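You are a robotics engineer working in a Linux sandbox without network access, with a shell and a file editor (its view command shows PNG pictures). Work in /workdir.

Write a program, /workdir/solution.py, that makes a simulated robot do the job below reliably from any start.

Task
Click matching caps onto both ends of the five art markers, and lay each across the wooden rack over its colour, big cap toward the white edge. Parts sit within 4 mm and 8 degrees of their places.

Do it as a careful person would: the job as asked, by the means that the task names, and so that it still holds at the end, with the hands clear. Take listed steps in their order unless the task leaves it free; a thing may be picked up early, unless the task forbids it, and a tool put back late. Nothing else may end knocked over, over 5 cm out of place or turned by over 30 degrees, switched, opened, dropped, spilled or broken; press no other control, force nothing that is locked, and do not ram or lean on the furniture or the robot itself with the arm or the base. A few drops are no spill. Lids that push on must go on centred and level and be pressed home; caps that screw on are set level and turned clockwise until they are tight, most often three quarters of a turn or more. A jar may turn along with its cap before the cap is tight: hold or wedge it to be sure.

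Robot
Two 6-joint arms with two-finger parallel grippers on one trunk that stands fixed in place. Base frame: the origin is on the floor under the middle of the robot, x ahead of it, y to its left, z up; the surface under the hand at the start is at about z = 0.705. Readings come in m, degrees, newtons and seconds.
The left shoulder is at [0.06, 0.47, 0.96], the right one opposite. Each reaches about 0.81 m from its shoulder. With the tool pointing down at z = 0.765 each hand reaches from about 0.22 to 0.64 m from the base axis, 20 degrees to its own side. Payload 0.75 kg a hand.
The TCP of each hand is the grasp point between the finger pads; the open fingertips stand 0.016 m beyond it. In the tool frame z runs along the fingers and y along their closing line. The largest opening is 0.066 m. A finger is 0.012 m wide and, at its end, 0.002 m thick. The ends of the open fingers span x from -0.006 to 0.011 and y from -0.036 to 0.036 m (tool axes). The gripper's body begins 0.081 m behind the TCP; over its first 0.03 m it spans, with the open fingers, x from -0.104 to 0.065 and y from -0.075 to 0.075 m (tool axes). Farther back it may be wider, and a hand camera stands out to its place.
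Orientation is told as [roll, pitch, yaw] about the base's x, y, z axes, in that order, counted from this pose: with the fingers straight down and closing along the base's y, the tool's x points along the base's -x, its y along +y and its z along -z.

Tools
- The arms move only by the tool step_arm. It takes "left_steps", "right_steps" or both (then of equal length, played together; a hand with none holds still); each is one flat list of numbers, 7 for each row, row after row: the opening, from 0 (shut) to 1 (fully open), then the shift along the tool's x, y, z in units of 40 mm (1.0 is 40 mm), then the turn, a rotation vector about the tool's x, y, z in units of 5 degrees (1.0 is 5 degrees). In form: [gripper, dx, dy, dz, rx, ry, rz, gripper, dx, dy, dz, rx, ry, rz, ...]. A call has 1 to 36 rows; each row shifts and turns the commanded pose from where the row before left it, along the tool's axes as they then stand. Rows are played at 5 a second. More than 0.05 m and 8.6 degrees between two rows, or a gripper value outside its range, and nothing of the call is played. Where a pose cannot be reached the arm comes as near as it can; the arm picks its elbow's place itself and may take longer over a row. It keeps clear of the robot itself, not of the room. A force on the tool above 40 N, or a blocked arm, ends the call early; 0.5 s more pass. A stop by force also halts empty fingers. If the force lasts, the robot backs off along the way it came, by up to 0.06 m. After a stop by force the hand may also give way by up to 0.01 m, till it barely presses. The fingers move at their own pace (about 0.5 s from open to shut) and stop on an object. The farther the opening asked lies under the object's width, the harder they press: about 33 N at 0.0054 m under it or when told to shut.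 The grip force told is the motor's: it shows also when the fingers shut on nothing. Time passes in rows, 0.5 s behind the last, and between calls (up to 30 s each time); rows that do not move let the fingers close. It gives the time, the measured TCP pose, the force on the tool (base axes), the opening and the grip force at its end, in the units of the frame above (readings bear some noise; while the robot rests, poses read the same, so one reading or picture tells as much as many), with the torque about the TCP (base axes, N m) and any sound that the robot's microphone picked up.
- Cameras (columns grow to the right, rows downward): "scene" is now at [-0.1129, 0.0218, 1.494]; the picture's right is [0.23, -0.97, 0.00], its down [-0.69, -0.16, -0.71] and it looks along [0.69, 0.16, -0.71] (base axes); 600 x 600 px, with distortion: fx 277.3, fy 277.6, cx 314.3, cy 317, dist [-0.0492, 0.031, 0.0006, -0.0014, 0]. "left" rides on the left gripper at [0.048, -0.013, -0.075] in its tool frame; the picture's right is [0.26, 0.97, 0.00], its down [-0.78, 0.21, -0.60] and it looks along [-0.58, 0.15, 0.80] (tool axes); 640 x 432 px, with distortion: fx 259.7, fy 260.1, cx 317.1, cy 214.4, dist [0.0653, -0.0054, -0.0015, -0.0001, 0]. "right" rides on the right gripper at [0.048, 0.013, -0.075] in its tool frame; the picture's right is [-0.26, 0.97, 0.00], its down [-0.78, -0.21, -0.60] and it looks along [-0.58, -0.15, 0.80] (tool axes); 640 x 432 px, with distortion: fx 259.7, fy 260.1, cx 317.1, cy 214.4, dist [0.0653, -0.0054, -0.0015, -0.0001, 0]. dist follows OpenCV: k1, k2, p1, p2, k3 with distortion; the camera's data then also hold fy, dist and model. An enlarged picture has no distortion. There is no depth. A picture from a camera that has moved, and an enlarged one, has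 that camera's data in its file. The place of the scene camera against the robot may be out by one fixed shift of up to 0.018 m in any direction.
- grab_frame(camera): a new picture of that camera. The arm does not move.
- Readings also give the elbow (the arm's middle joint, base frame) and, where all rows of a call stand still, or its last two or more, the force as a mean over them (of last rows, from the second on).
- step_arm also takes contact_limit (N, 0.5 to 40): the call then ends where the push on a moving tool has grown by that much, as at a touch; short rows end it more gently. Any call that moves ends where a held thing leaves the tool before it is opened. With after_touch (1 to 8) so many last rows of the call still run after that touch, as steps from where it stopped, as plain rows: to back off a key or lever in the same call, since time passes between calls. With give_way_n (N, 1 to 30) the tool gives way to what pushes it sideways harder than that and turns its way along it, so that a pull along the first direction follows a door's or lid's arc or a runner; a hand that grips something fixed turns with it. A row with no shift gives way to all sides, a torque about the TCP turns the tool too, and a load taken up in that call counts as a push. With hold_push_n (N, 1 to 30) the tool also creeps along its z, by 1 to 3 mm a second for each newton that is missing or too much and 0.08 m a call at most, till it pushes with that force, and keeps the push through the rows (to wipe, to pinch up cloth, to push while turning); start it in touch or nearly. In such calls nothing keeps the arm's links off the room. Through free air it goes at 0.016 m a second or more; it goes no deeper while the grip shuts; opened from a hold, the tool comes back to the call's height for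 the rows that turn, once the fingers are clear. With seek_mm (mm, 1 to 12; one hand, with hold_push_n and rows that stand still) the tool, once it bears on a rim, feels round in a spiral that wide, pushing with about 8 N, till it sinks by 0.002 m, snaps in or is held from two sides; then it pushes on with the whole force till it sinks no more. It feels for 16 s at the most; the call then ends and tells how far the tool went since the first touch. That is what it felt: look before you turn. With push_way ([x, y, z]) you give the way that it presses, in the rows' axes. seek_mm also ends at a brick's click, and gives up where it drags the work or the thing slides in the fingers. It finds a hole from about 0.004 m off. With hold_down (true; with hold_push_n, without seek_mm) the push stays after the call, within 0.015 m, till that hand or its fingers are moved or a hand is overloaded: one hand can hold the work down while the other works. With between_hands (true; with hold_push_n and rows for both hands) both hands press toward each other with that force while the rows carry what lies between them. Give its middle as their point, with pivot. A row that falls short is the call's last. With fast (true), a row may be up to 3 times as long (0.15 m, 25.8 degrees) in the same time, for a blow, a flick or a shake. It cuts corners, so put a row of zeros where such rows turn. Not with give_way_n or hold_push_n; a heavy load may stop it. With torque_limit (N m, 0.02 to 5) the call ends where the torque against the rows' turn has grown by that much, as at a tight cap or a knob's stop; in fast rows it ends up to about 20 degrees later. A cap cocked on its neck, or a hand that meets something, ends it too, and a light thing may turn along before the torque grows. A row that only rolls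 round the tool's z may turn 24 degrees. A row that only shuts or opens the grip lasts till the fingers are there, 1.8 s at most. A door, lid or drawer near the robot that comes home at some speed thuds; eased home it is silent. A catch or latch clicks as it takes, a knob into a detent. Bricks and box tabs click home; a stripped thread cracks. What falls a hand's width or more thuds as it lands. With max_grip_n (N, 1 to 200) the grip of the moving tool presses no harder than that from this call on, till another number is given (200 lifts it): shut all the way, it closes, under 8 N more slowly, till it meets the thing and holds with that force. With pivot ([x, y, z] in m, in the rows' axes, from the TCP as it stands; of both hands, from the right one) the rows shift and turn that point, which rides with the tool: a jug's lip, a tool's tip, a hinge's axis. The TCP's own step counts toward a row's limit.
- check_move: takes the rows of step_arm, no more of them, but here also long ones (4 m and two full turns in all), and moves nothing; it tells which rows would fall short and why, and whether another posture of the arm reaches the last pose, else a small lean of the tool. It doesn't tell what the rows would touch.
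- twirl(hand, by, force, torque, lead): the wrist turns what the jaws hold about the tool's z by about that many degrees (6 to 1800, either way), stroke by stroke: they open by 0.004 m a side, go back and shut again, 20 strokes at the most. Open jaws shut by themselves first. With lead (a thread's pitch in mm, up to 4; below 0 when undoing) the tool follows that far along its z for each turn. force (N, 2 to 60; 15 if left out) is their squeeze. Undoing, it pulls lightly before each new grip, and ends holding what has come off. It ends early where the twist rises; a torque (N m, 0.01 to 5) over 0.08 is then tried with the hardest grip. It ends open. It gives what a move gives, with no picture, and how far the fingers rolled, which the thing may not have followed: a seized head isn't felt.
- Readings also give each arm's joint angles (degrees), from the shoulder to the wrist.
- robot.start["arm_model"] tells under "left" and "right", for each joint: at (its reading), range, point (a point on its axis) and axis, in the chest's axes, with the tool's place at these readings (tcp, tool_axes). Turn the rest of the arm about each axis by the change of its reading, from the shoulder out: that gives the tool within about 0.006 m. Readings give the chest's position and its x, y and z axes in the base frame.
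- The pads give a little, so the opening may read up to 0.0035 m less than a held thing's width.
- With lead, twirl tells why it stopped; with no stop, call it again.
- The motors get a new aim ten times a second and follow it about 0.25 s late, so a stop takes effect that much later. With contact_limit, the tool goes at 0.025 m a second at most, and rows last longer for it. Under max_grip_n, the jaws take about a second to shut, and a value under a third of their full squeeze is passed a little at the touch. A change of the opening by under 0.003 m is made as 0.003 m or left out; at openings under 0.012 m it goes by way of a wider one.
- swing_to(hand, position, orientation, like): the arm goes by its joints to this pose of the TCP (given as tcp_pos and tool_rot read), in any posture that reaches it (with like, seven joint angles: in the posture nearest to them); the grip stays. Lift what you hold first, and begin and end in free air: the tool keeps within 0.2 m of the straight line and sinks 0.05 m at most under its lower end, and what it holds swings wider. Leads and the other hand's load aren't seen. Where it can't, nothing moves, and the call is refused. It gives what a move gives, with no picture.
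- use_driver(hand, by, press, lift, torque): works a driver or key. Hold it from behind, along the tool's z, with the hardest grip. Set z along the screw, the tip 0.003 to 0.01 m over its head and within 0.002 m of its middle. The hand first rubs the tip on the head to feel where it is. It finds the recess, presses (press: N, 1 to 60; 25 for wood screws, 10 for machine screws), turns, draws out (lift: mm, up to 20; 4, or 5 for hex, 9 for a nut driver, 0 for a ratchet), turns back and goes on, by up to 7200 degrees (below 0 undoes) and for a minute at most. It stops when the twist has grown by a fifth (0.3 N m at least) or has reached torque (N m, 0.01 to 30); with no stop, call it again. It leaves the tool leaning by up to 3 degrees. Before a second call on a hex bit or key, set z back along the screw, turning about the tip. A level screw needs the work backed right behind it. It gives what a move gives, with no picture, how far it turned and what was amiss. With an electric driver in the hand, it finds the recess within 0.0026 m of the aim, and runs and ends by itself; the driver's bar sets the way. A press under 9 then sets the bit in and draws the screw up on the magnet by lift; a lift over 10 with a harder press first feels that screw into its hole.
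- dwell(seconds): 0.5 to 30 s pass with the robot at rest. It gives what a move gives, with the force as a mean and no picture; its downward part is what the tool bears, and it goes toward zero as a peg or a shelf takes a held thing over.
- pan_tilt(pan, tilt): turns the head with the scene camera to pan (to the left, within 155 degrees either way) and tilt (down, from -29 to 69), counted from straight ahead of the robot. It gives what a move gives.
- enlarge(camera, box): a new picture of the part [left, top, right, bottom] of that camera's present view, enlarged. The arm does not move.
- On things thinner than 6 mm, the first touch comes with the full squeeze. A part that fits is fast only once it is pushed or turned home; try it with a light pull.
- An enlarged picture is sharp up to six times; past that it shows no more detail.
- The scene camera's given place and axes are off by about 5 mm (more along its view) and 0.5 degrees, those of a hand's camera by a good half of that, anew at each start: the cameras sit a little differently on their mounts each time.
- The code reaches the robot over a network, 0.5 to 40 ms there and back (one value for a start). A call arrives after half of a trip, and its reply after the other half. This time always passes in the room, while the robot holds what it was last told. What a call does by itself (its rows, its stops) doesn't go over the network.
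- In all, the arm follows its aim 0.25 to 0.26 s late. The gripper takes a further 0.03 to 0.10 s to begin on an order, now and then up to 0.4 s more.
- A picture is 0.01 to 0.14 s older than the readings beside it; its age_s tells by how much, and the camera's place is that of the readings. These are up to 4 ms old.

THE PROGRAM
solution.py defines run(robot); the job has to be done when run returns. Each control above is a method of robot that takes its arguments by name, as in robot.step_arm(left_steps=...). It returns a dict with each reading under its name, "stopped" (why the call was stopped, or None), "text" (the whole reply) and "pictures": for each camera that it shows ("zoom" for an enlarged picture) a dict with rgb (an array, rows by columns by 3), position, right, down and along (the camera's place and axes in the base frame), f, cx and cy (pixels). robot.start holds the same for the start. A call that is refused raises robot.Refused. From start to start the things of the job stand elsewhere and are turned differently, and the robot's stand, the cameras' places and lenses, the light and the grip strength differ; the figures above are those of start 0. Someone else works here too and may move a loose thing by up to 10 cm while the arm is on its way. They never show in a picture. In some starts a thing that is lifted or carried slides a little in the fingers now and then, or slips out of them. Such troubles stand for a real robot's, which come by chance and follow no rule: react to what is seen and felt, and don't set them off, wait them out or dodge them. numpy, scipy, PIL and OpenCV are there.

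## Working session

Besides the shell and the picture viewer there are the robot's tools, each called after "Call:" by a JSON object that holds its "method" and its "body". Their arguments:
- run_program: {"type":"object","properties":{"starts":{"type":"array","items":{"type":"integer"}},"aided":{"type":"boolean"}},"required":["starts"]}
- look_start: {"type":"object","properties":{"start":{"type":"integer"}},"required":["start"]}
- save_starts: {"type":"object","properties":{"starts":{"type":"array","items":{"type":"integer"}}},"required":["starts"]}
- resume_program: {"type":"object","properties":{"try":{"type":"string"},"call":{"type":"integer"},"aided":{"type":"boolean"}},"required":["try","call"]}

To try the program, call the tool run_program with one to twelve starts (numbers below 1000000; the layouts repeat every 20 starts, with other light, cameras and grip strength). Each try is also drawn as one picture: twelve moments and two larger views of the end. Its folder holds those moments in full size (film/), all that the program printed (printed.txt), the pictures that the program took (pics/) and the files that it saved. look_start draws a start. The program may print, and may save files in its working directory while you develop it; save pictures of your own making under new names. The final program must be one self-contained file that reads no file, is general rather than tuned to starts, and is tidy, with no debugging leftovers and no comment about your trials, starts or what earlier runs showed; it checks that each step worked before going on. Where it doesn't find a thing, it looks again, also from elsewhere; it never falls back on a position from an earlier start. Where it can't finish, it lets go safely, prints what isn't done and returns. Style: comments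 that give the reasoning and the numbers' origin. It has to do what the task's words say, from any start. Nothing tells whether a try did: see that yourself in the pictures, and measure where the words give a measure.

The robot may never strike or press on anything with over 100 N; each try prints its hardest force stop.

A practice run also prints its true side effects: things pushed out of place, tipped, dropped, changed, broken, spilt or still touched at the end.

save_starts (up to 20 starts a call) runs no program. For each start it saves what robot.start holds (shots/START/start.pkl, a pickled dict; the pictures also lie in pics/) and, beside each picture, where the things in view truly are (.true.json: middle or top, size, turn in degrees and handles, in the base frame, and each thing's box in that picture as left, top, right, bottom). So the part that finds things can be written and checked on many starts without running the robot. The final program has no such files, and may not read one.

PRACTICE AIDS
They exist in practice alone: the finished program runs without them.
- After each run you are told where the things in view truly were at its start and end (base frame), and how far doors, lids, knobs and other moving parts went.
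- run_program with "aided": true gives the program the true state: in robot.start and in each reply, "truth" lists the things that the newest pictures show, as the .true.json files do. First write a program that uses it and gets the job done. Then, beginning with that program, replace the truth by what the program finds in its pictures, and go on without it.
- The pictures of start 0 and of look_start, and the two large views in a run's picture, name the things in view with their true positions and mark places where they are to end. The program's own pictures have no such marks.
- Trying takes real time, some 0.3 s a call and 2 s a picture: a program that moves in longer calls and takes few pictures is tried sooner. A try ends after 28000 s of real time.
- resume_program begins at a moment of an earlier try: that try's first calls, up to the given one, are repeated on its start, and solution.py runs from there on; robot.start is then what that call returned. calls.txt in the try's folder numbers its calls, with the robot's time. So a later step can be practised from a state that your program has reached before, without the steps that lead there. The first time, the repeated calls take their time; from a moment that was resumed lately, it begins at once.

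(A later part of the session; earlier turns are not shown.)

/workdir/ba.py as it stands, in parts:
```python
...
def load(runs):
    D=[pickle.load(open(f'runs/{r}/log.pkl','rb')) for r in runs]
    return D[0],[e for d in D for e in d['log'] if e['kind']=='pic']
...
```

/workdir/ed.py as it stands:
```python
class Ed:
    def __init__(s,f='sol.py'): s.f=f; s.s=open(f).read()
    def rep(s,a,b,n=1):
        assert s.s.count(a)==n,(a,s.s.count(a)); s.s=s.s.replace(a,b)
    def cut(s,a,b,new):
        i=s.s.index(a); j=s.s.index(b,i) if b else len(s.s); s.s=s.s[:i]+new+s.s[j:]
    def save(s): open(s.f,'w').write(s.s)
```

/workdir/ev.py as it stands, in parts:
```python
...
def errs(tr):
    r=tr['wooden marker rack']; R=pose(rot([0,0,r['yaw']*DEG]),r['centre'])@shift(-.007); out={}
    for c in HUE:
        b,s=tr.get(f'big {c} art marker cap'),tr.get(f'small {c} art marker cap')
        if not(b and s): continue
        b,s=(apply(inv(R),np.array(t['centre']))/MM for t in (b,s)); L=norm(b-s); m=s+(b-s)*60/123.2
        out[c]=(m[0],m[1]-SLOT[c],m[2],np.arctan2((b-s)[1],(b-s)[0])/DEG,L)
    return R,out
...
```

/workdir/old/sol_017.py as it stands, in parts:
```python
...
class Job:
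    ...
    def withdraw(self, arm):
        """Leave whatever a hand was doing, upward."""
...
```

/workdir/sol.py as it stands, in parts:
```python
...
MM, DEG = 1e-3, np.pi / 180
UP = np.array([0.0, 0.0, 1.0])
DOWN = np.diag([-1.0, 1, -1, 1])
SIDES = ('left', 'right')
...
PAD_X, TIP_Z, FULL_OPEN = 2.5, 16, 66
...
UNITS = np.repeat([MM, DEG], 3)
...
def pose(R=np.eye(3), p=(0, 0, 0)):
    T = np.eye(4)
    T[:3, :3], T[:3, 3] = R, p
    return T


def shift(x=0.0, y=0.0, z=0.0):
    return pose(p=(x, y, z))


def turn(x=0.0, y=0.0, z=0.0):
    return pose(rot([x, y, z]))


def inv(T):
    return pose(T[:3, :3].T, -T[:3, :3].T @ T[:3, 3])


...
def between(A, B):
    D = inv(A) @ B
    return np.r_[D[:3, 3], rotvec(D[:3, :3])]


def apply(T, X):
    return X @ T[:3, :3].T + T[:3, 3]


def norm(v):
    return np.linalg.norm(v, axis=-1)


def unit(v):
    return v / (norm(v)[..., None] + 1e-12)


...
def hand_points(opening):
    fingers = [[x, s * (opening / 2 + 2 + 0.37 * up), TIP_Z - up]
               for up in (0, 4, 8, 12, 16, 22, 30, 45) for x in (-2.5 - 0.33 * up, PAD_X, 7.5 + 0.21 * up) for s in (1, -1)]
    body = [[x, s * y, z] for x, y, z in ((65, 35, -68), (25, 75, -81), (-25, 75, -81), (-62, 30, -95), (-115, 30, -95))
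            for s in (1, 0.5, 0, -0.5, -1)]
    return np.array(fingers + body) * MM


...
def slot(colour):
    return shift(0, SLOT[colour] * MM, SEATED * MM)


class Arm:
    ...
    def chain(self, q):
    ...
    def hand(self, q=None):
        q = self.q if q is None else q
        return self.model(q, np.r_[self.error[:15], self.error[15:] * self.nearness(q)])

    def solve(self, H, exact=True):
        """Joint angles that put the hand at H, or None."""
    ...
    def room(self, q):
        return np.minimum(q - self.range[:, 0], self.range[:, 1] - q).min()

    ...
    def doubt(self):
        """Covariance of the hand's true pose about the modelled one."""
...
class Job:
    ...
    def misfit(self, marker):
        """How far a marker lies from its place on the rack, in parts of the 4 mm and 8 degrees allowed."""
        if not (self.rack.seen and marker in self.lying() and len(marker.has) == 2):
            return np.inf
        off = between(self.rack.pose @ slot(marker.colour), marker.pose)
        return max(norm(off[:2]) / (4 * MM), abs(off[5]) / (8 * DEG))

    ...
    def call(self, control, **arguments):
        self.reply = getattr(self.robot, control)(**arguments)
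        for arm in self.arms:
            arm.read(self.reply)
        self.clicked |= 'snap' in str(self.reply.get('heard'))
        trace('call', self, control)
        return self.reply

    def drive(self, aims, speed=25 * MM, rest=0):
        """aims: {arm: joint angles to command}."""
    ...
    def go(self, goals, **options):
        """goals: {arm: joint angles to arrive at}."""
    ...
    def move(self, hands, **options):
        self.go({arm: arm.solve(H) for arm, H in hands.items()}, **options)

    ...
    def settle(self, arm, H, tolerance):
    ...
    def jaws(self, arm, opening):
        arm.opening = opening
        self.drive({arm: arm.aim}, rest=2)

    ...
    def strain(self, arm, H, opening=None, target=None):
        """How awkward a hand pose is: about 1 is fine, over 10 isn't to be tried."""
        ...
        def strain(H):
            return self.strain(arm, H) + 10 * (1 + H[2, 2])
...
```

```bash
cd /workdir; cat > t1.py <<'E'
from dbg import *
import ev,re
for f in sorted(glob.glob('runs/018*/log.pkl')):
    log=pickle.load(open(f,'rb'))['log']; d=f[:-8]; E=[]
    for c in sorted(glob.glob(d+'/ck*.pkl')):
        n=int(c.split('ck')[-1][:-4]); j=pickle.load(open(c,'rb')); tr={}
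        for e in log:
            if n-3<e['n']<=n and e['kind']=='pic' and e['truth']: tr.update({t['name']:t for t in e['truth']})
        if 'wooden marker rack' not in tr or not j.rack.seen: continue
        R,er=ev.errs(tr)
        for m in j.markers:
            if m.colour in er and abs(er[m.colour][1])<1.5 and abs(er[m.colour][2]-12)<1 and m.seen and j.misfit(m)<3:
                o=between(j.rack.pose@slot(m.colour),m.pose)/UNITS; E.append([o[0]-er[m.colour][0],o[1],o[5],j.rack.pose[2,3]/MM-724])
    E=np.array(E)
    if len(E): print(d,len(E),'mean',E.mean(0),'sd',E.std(0),'yaw',round(np.arctan2(*j.rack.pose[1::-1,0])/DEG))
E
python t1.py; grep -n STOP runs/018_start5/out.txt | head -3 | cut -c1-200; python - <<'E'
import pickle,numpy as np,sys
sys.path.insert(0,'/workdir')
from dbg import *
L=pickle.load(open('/workdir/runs/018_start5/log.pkl','rb'))['log']
n=[e['n'] for e in L if e['kind']=='call' and e['r']['stopped']][0]
for e in L:
    if n-2<=e['n']<=n+6 and e['kind']=='call': print(e['n'],[((e['aim'][s]-e['q'][s])/DEG).round(1) for s in SIDES],[(e['q'][s]/DEG).round(1) for s in SIDES], e['r']['stopped'] and e['r']['text'][:400])
E
```

```text
runs/018_start1 28 mean [1.74 0.26 0.41 3.07] sd [1.43 0.4  0.21 0.45] yaw 6
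runs/018_start11 37 mean [ 1.43 -0.44 -0.09  2.74] sd [1.2  0.84 0.32 2.46] yaw 137
runs/018_start12 32 mean [-0.01  2.64 -0.1  -1.  ] sd [2.07 3.47 0.41 0.45] yaw -121
runs/018_start13 30 mean [ 1.13  1.21 -0.23  1.64] sd [0.67 0.43 0.09 0.53] yaw -153
runs/018_start15 31 mean [ 0.28  0.49 -0.19 -0.35] sd [0.62 0.3  0.11 0.13] yaw -1
runs/018_start17 13 mean [-0.46  0.69 -0.96  0.69] sd [1.03 0.41 0.58 0.63] yaw -38
runs/018_start3 15 mean [-0.03  0.08  0.2   0.25] sd [0.66 0.41 0.13 0.14] yaw 23
runs/018_start5 9 mean [ 0.26  0.78 -0.18 -0.14] sd [0.5  0.09 0.17 0.11] yaw -72
runs/018_start6 19 mean [ 0.12 -0.82 -0.12  0.22] sd [0.61 1.06 0.21 0.67] yaw 99
runs/018_start9 4 mean [ 0.26 -1.5  -0.11 -0.03] sd [0.57 0.49 0.07 0.  ] yaw 80
120:[129] STOPPED stopped in row 3 (right hand): the force on the tool passed its limit at 40 N (the readings are from after the stop); the commanded pose is now the measured one ['stops so far: 1, th
123:[130] STOPPED stopped in row 3 (right hand): the force on the tool passed its limit at 40 N (the readings are from after the stop); the commanded pose is now the measured one ['stops so far: 2, th
125:[131] STOPPED stopped in row 5 (left hand): the held thing left the tool; the commanded pose is now the measured one ['heard: thud, thud', 'stops so far: 2, the hardest at 40 N', 'stopped in row 5
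127 [array([-3.1, -1.4, -1.4,  0.5, -0.8, -0.3]), array([ 1.7, -0.3, -0.2, -0.5,  1.4,  0.2])] [array([ 41.5,  43.2,  96.6,  96.4,  39.3, 166.9]), array([ 38. ,  63.6,  46.4,  52.2,  69.8, -14.8])] None
128 [array([-3.5, -1.5, -1.4,  0.4, -1. , -0.5]), array([ 1.8, -0.2, -0.2, -0.6,  1.6,  0.2])] [array([ 41.4,  43.2,  96.6,  96.5,  39.4, 167. ]), array([ 38. ,  63.5,  46.6,  52.2,  69.7, -14.8])] None
129 [array([-3.9, -1.5, -1.4,  0.4, -1.1, -0.3]), array([ 2. , -0.2,  0.2, -0.4,  1.6, -0.4])] [array([ 41.5,  43.2,  96.6,  96.5,  39.4, 166.9]), array([ 38. ,  63.6,  46.2,  52.1,  69.8, -14.3])] clock: 176.8
left_tcp_pos: [0.391, 0.0092, 0.8003]
left_tool_rot: [54.0, -22.5, -164.7]
left_contact_force: [2.4, -2.2, -0.5]
left_ft_torque: [0.03, -0.05, 0.04]
left_gripper_width: 0.0137
left_grip_force: 29.9
left_joint angles: [41.5, 43.2, 0.0, 96.5, 96.5, 39.4, 166.9]
left_elbow: [0.2461, 0.3052, 1.138]
right_tcp_pos: [0.4442, 0.018, 0.807]
right_tool_rot: [48.6, -3.9, 31.5]
right_contact_forc
130 [array([-30.9, -11. ,  24. , -10.7,  14.1, -19.6]), array([-27. , -21.6,  40.6,  -4.1,   1.6, -34.5])] [array([ 41.6,  42.2,  98.7,  97. ,  40.9, 163.5]), array([ 37.9,  60.4,  52.7,  54.4,  68.2, -16.2])] clock: 177.9
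left_tcp_pos: [0.3793, 0.0128, 0.8023]
left_tool_rot: [54.8, -21.5, -167.5]
left_contact_force: [-8.7, 8.4, 5.1]
left_ft_torque: [-0.14, -0.09, -0.13]
left_gripper_width: 0.0137
left_grip_force: 30.4
left_joint angles: [41.6, 42.2, 0.0, 98.7, 97.0, 40.9, 163.5]
left_elbow: [0.2441, 0.307, 1.142]
right_tcp_pos: [0.4346, 0.0128, 0.8106]
right_tool_rot: [49.9, -2.9, 30.5]
right_contact_f
131 [array([-24.4,  -8.3,  16. , -11.2,  11.9, -14.9]), array([-21.1, -14.6,  24.2,  -3.8,   4.4, -22.1])] [array([ 35.3,  39.3, 108.1,  97. ,  44. , 155.9]), array([ 32. ,  52.6,  71.6,  55.4,  65.5, -29. ])] clock: 179.9
left_tcp_pos: [0.3796, 0.0747, 0.7899]
left_tool_rot: [53.1, -21.1, -166.6]
left_contact_force: [-1.2, 1.5, 0.6]
left_ft_torque: [0.15, -0.04, 0.07]
left_gripper_width: 0.0
left_grip_force: 23.5
left_joint angles: [35.3, 39.3, 0.0, 108.1, 97.0, 44.1, 155.9]
left_elbow: [0.2529, 0.3338, 1.1538]
right_tcp_pos: [0.4329, -0.0606, 0.7946]
right_tool_rot: [48.6, -3.0, 30.6]
right_contact_fo
132 [array([ 0. , -0. ,  0. ,  0.2, -0.2, -0.3]), array([-0.,  0., -0.,  0., -0., -0.])] [array([ 35.3,  39.3, 108.1,  96.8,  44.2, 156.1]), array([ 32. ,  52.6,  71.6,  55.4,  65.5, -28.9])] None
133 [array([ 0. , -0. ,  0.1,  0.2, -0.2, -0.3]), array([-0.,  0., -0.,  0., -0., -0.])] [array([ 35.3,  39.3, 108.1,  96.8,  44.2, 156.2]), array([ 32. ,  52.6,  71.6,  55.4,  65.5, -28.9])] None
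134 [array([-0.1, -1.2,  0.4,  0.4,  0.1, -0.7]), array([-0., -0.,  0.,  0., -0., -0.])] [array([ 32.6,  35.8, 109.6,  94.3,  45.6, 157.6]), array([ 32. ,  52.6,  71.5,  55.4,  65.6, -28.9])] None
135 [array([-0.1, -1.5,  1. ,  0.4,  0. , -0.7]), array([-0., -0.,  0.,  0., -0., -0.])] [array([ 28.4,  28.4, 112.1,  87.6,  48.3, 163.1]), array([ 32. ,  52.6,  71.5,  55.4,  65.6, -28.9])] None
```

```bash
cd /workdir; cat > e1.py <<'E'
from ed import Ed
e=Ed()
# ---- arm
e.rep("""    SLACK = np.array([0.1, 1.2, 0.3, 0.05, 0.15, 0.05]) * DEG
    LEARN = np.array([0.25, 0.5, 0.35, 0.3, 0.3, 0.3])
""","""    SLACK = np.array([0.1, 0, 0.3, 0.05, 0.15, 0.05]) * DEG
    LEARN = np.array([0.25, 0.6, 0.35, 0.3, 0.3, 0.3])
""")
e.rep("""        self.sag, self.slack = np.array([0, -1.1, -0.3, 0, 0, 0]) * DEG, self.SLACK.copy()
""","""        self.sag, self.slack, self.heft = np.array([0, -0.1, -0.3, 0, 0, 0]) * DEG, self.SLACK.copy(), 2.7 * DEG
""")
e.cut("    def outline(self):","    def doubt(self):",'''    def reach(self, q):
        """Level distance of the wrist from the shoulder."""
        return norm((apply(self.chain(q)[0], self.wrist) - self.points[1])[:2])

    def lead(self, q, way=np.zeros(6)):
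        """How far the command must lie from the joints to move each one this way (-1 or 1; 0 holds it)."""
        lead = self.sag + self.slack * way
        lead[1] = np.interp(way[1], (-1, 1), (-self.heft * (0.2 + 1.6 * self.reach(q)), self.sag[1]))
        return lead

    def adapt(self, short, way):
        """Learn the friction from how far a move fell short."""
        if np.abs(short).max() > 3 * DEG:
            return
        step = self.LEARN * np.clip(short, -DEG, DEG)
        self.heft = np.clip(self.heft + step[1] * min(way[1], 0), 2 * DEG, 4 * DEG)
        step[1] = np.clip(self.sag[1] + step[1] * max(way[1], 0), -1.5 * DEG, 0.8 * DEG) - self.sag[1]
        self.sag += step
        self.slack = np.clip(self.slack + step * way / 2, self.SLACK / 2, self.SLACK * 1.4)

    def outline(self):
        """Points on the hand and on what it holds, in the tool frame."""
        load = [apply(self.grip, self.holds.axis(2))] if self.holds else []
        return np.vstack([hand_points(self.opening)] + load)

    def lowest(self):
        return apply(self.hand(), self.outline())[:, 2].min()

    def raised(self, height):
        """Joint angles that lift the hand by the shoulder alone, which is always possible."""
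        return self.q + np.eye(6)[1] * height / min(self.chain(self.q)[1][2, 1], -0.2)

    def rows(self, aim, speed):
        """How many rows the way to an aim takes."""
        way = norm(self.chain(aim)[0][:3, 3] - self.chain(self.aim)[0][:3, 3])
        swing = np.abs(self.aim - aim).sum() / (4 * DEG if self.holds and self.holds.slack else 8 * DEG)
        return int(max(way / speed, swing)) + 1

    def path(self, aim, count):
        """Poses to command on the way to an aim."""
        share = np.linspace(0, 1, count + 1)
        path = np.array([self.chain(self.aim + (aim - self.aim) * s)[0] for s in share])

        def straight(values):
            return np.linspace(values[0], values[-1], count + 1)
        path[:, :3, 3] = straight(path[:, :3, 3])
        if self.holds and self.holds.slack:
            axis = path[:, :3, :3] @ self.grip[:3, 0]
            rise = np.arcsin(axis[:, 2])
            level = Rotation.from_rotvec(unit(np.cross(axis, UP)) * (straight(rise) - rise)[:, None])
            path[:, :3, :3] = level.as_matrix() @ path[:, :3, :3]
        lowest = (path[:, 2, :3] @ self.outline().T).min(1)
        path[:, 2, 3] += np.maximum(straight(lowest) - lowest, 0)
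        return list(path[1:])

    def sees(self, H, points):
        """Whether the wrist camera has these points in view when the hand is at H."""
        X = apply(inv(H @ self.eye), points)
        return (np.abs(X[:, :2]) < X[:, 2:] * [1.1, 0.72]).all()

''')
# ---- moving
e.rep("""        self.clicked |= 'snap' in str(self.reply.get('heard'))
""","""        self.snaps += str(self.reply.get('heard')).count('snap')
""")
e.cut("    def drive(self, aims","        for arm in self.arms:\n            if arm.holds and arm.width < 8",'''    def drive(self, *legs, speed=FAST, rest=0):
        """Play legs, each {arm: joint angles to command}, the last at this speed (m a row). Then rest some rows."""
        paths = {arm: [arm.chain(arm.aim)[0]] for arm in legs[-1]}
        for leg in legs:
            count = max(arm.rows(aim, speed if leg is legs[-1] else FAST) for arm, aim in leg.items())
            for arm, aim in leg.items():
                paths[arm] += arm.path(aim, count)
                arm.aim = aim.copy()
        rest += 3 * (count > 8)
        rows = {arm: np.array([np.r_[arm.opening / FULL_OPEN, between(A, B) / np.repeat([40 * MM, 5 * DEG], 3)]
                               for A, B in zip(path, path[1:] + path[-1:] * rest)]) for arm, path in paths.items()}
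        for i in range(0, max(map(len, rows.values())), 36):
            reply = self.call('step_arm', **{arm.side + '_steps': r[i:i + 36].ravel().tolist() for arm, r in rows.items()})
            if reply['stopped']:
                for arm in paths:
                    arm.aim = arm.q.copy()
                break
''')
e.rep("for A, B in zip(path, path[1:] + path[-1:] * rest)])","for A, B in zip(path + path[-1:] * rest, path[1:] + path[-1:] * rest)])")
e.cut("    def swing(self, arm, H):","        T = arm.chain(q)[0]\n        angles",'''    def swing(self, arm, q):
        """An absolute move, after which the robot's aim is known for certain."""
''')
e.cut("        self.drive({arm: q + arm.sag + arm.slack","    def move(self, hands",'''        self.drive({arm: arm.q + arm.lead(arm.q, way[arm]) for arm in goals},
                   {arm: q + arm.lead(q, way[arm]) for arm, q in goals.items()}, **options)
        for arm, q in goals.items():
            arm.adapt(q - arm.q, way[arm])

''')
e.rep('''    def correct(self, arms, miss):''','''    def travel(self, hands):
        """A long move, which begins by lifting whatever hangs low."""
        low = {arm: arm.raised(CLEAR + 0.015 - arm.lowest()) for arm in hands if arm.lowest() < CLEAR}
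        if low:
            self.go(low)
        self.move(hands, rest=1)

    def relax(self):
        self.drive({arm: arm.q + arm.lead(arm.q) for arm in self.arms}, speed=8 * MM, rest=1)

    def correct(self, arms, miss):''')
e.rep("""    def settle(self, arm, H, tolerance):
""","""    def settle(self, arm, H, tolerance, tries=6):
""")
e.rep("        for k in range(8):\n            miss = between(H, arm.hand())","        for k in range(tries):\n            miss = between(H, arm.hand())")
e.cut("    def let_go(self, arm):","    # ------------------------------------------------------------ looking",'''    def withdraw(self, arm):
        """Draw the fingers back between their own line and straight up, in steps, so that a late joint drags nothing."""
        H = arm.hand()
        for way in (5, 12, 25, 60):
            q = arm.solve(shift(*unit(UP - 3 * H[:3, 2]) * way * MM) @ H)
            self.go({arm: arm.raised(way / 2 * MM) if q is None else q}, speed=max(5, way / 3) * MM, rest=1)

    def let_go(self, arm):
        arm.holds = None
        self.jaws(arm, RELEASE)
        self.withdraw(arm)

    def aside(self, arm):
        """Where a hand is out of the other's way and out of the head's view: with a load, still over the mat."""
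        if not arm.holds:
            return shift(0.3, 0.5 * arm.outward, 0.95) @ DOWN
        H = arm.hand()
        spot = shift(np.clip(H[0, 3], 0.33, 0.42), 0.24 * arm.outward, max(CLEAR + 0.02 + H[2, 3] - arm.lowest(), 0.8))
        return min((spot @ turn(z=yaw * DEG) @ pose(H[:3, :3]) for yaw in range(-90, 91, 15)),
                   key=lambda H: self.strain(arm, H) + self.winding(arm, H))

    def make_room(self, *arms):
        far = {arm: H for arm in arms for H in [self.aside(arm)] if norm(H[:3, 3] - arm.hand()[:3, 3]) > 0.04}
        if far:
            self.travel(far)

''')
e.rep('''    def grasps(self, arm, thing):''','''    def winding(self, arm, H):
        """A small cost for the turning of the joints on the way to a pose."""
        q = arm.solve(H, exact=False)
        return 0 if q is None else np.sum(((q - arm.q) / (90 * DEG)) ** 2)

    def grasps(self, arm, thing):''')
e.rep("arm.room(q) < 5 * DEG","arm.room(q) < 2.5 * DEG")
e.rep("HANDOVER = 2.5\n","HANDOVER = 1.2\nFAST = 25 * MM\nCLEAR = 0.772\nRELEASE = 27\n")
e.rep("        self.has = set()\n","        self.has, self.slack = set(), set()\n")
e.rep("self.head, self.mat, self.clicked = None, None, False","self.head, self.mat, self.snaps, self.gap = None, None, 0, np.inf")
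e.save()
E
python e1.py; grep -n "clicked\|\.sag\|self.swing\|self.move(" sol.py
```

```text
465:        self.sag, self.slack, self.heft = np.array([0, -0.1, -0.3, 0, 0, 0]) * DEG, self.SLACK.copy(), 2.7 * DEG
538:        lead = self.sag + self.slack * way
539:        lead[1] = np.interp(way[1], (-1, 1), (-self.heft * (0.2 + 1.6 * self.reach(q)), self.sag[1]))
548:        step[1] = np.clip(self.sag[1] + step[1] * max(way[1], 0), -1.5 * DEG, 0.8 * DEG) - self.sag[1]
549:        self.sag += step
698:        self.move(hands, rest=1)
836:                    self.move({arm: H}, rest=1)
1002:                self.move({arm: H}, rest=1)
1011:        self.move({arm: shift(z=0.02) @ above @ shift(z=-0.02)})
1012:        self.move({arm: above}, rest=1)
1014:        self.move({arm: H @ shift(z=-8 * MM)}, speed=10 * MM)
1020:        self.move({arm: shift(z=0.06) @ H}, speed=15 * MM, rest=1)
1025:        self.move({arm: hand_at(shift(z=0.055) @ place, arm.grip, roll)})
1026:        self.move({arm: hand_at(shift(z=0.035) @ place, arm.grip, roll)}, rest=1)
1029:        self.move({arm: hand_at(shift(z=12 * MM) @ place, arm.grip, roll)}, speed=12 * MM)
1112:        self.move({arm: shift(0, 0.07 * arm.outward, 0.02) @ H for arm, H in hands.items()})
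1113:        self.move(hands, speed=12 * MM)
1139:            if self.clicked or (force >= 10 and self.offset()[0] > 4 * MM):
1141:        if not self.clicked and self.offset()[0] < 2 * MM:
1142:            self.drive({arm: arm.q + arm.sag - per_newton[arm] * 6 for arm in self.arms}, speed=8 * MM, rest=2)
1143:            self.clicked = self.offset()[0] < 3 * MM
1145:        self.drive({arm: arm.q + arm.sag for arm in self.arms}, speed=8 * MM, rest=1)
1146:        return self.clicked
1154:        self.clicked = False
1164:        if self.clicked:
1169:        self.move({right: shift(*outward * 0.045) @ right.hand()}, speed=6 * MM)
1174:        raise Trouble(f'the {cap} has not clicked on')
1250:                self.move({arm: shift(z=0.79 - H[2, 3]) @ H}, speed=12 * MM)
1253:            self.swing(arm, self.aside(arm))
1260:            self.swing(arm, self.aside(arm))
```

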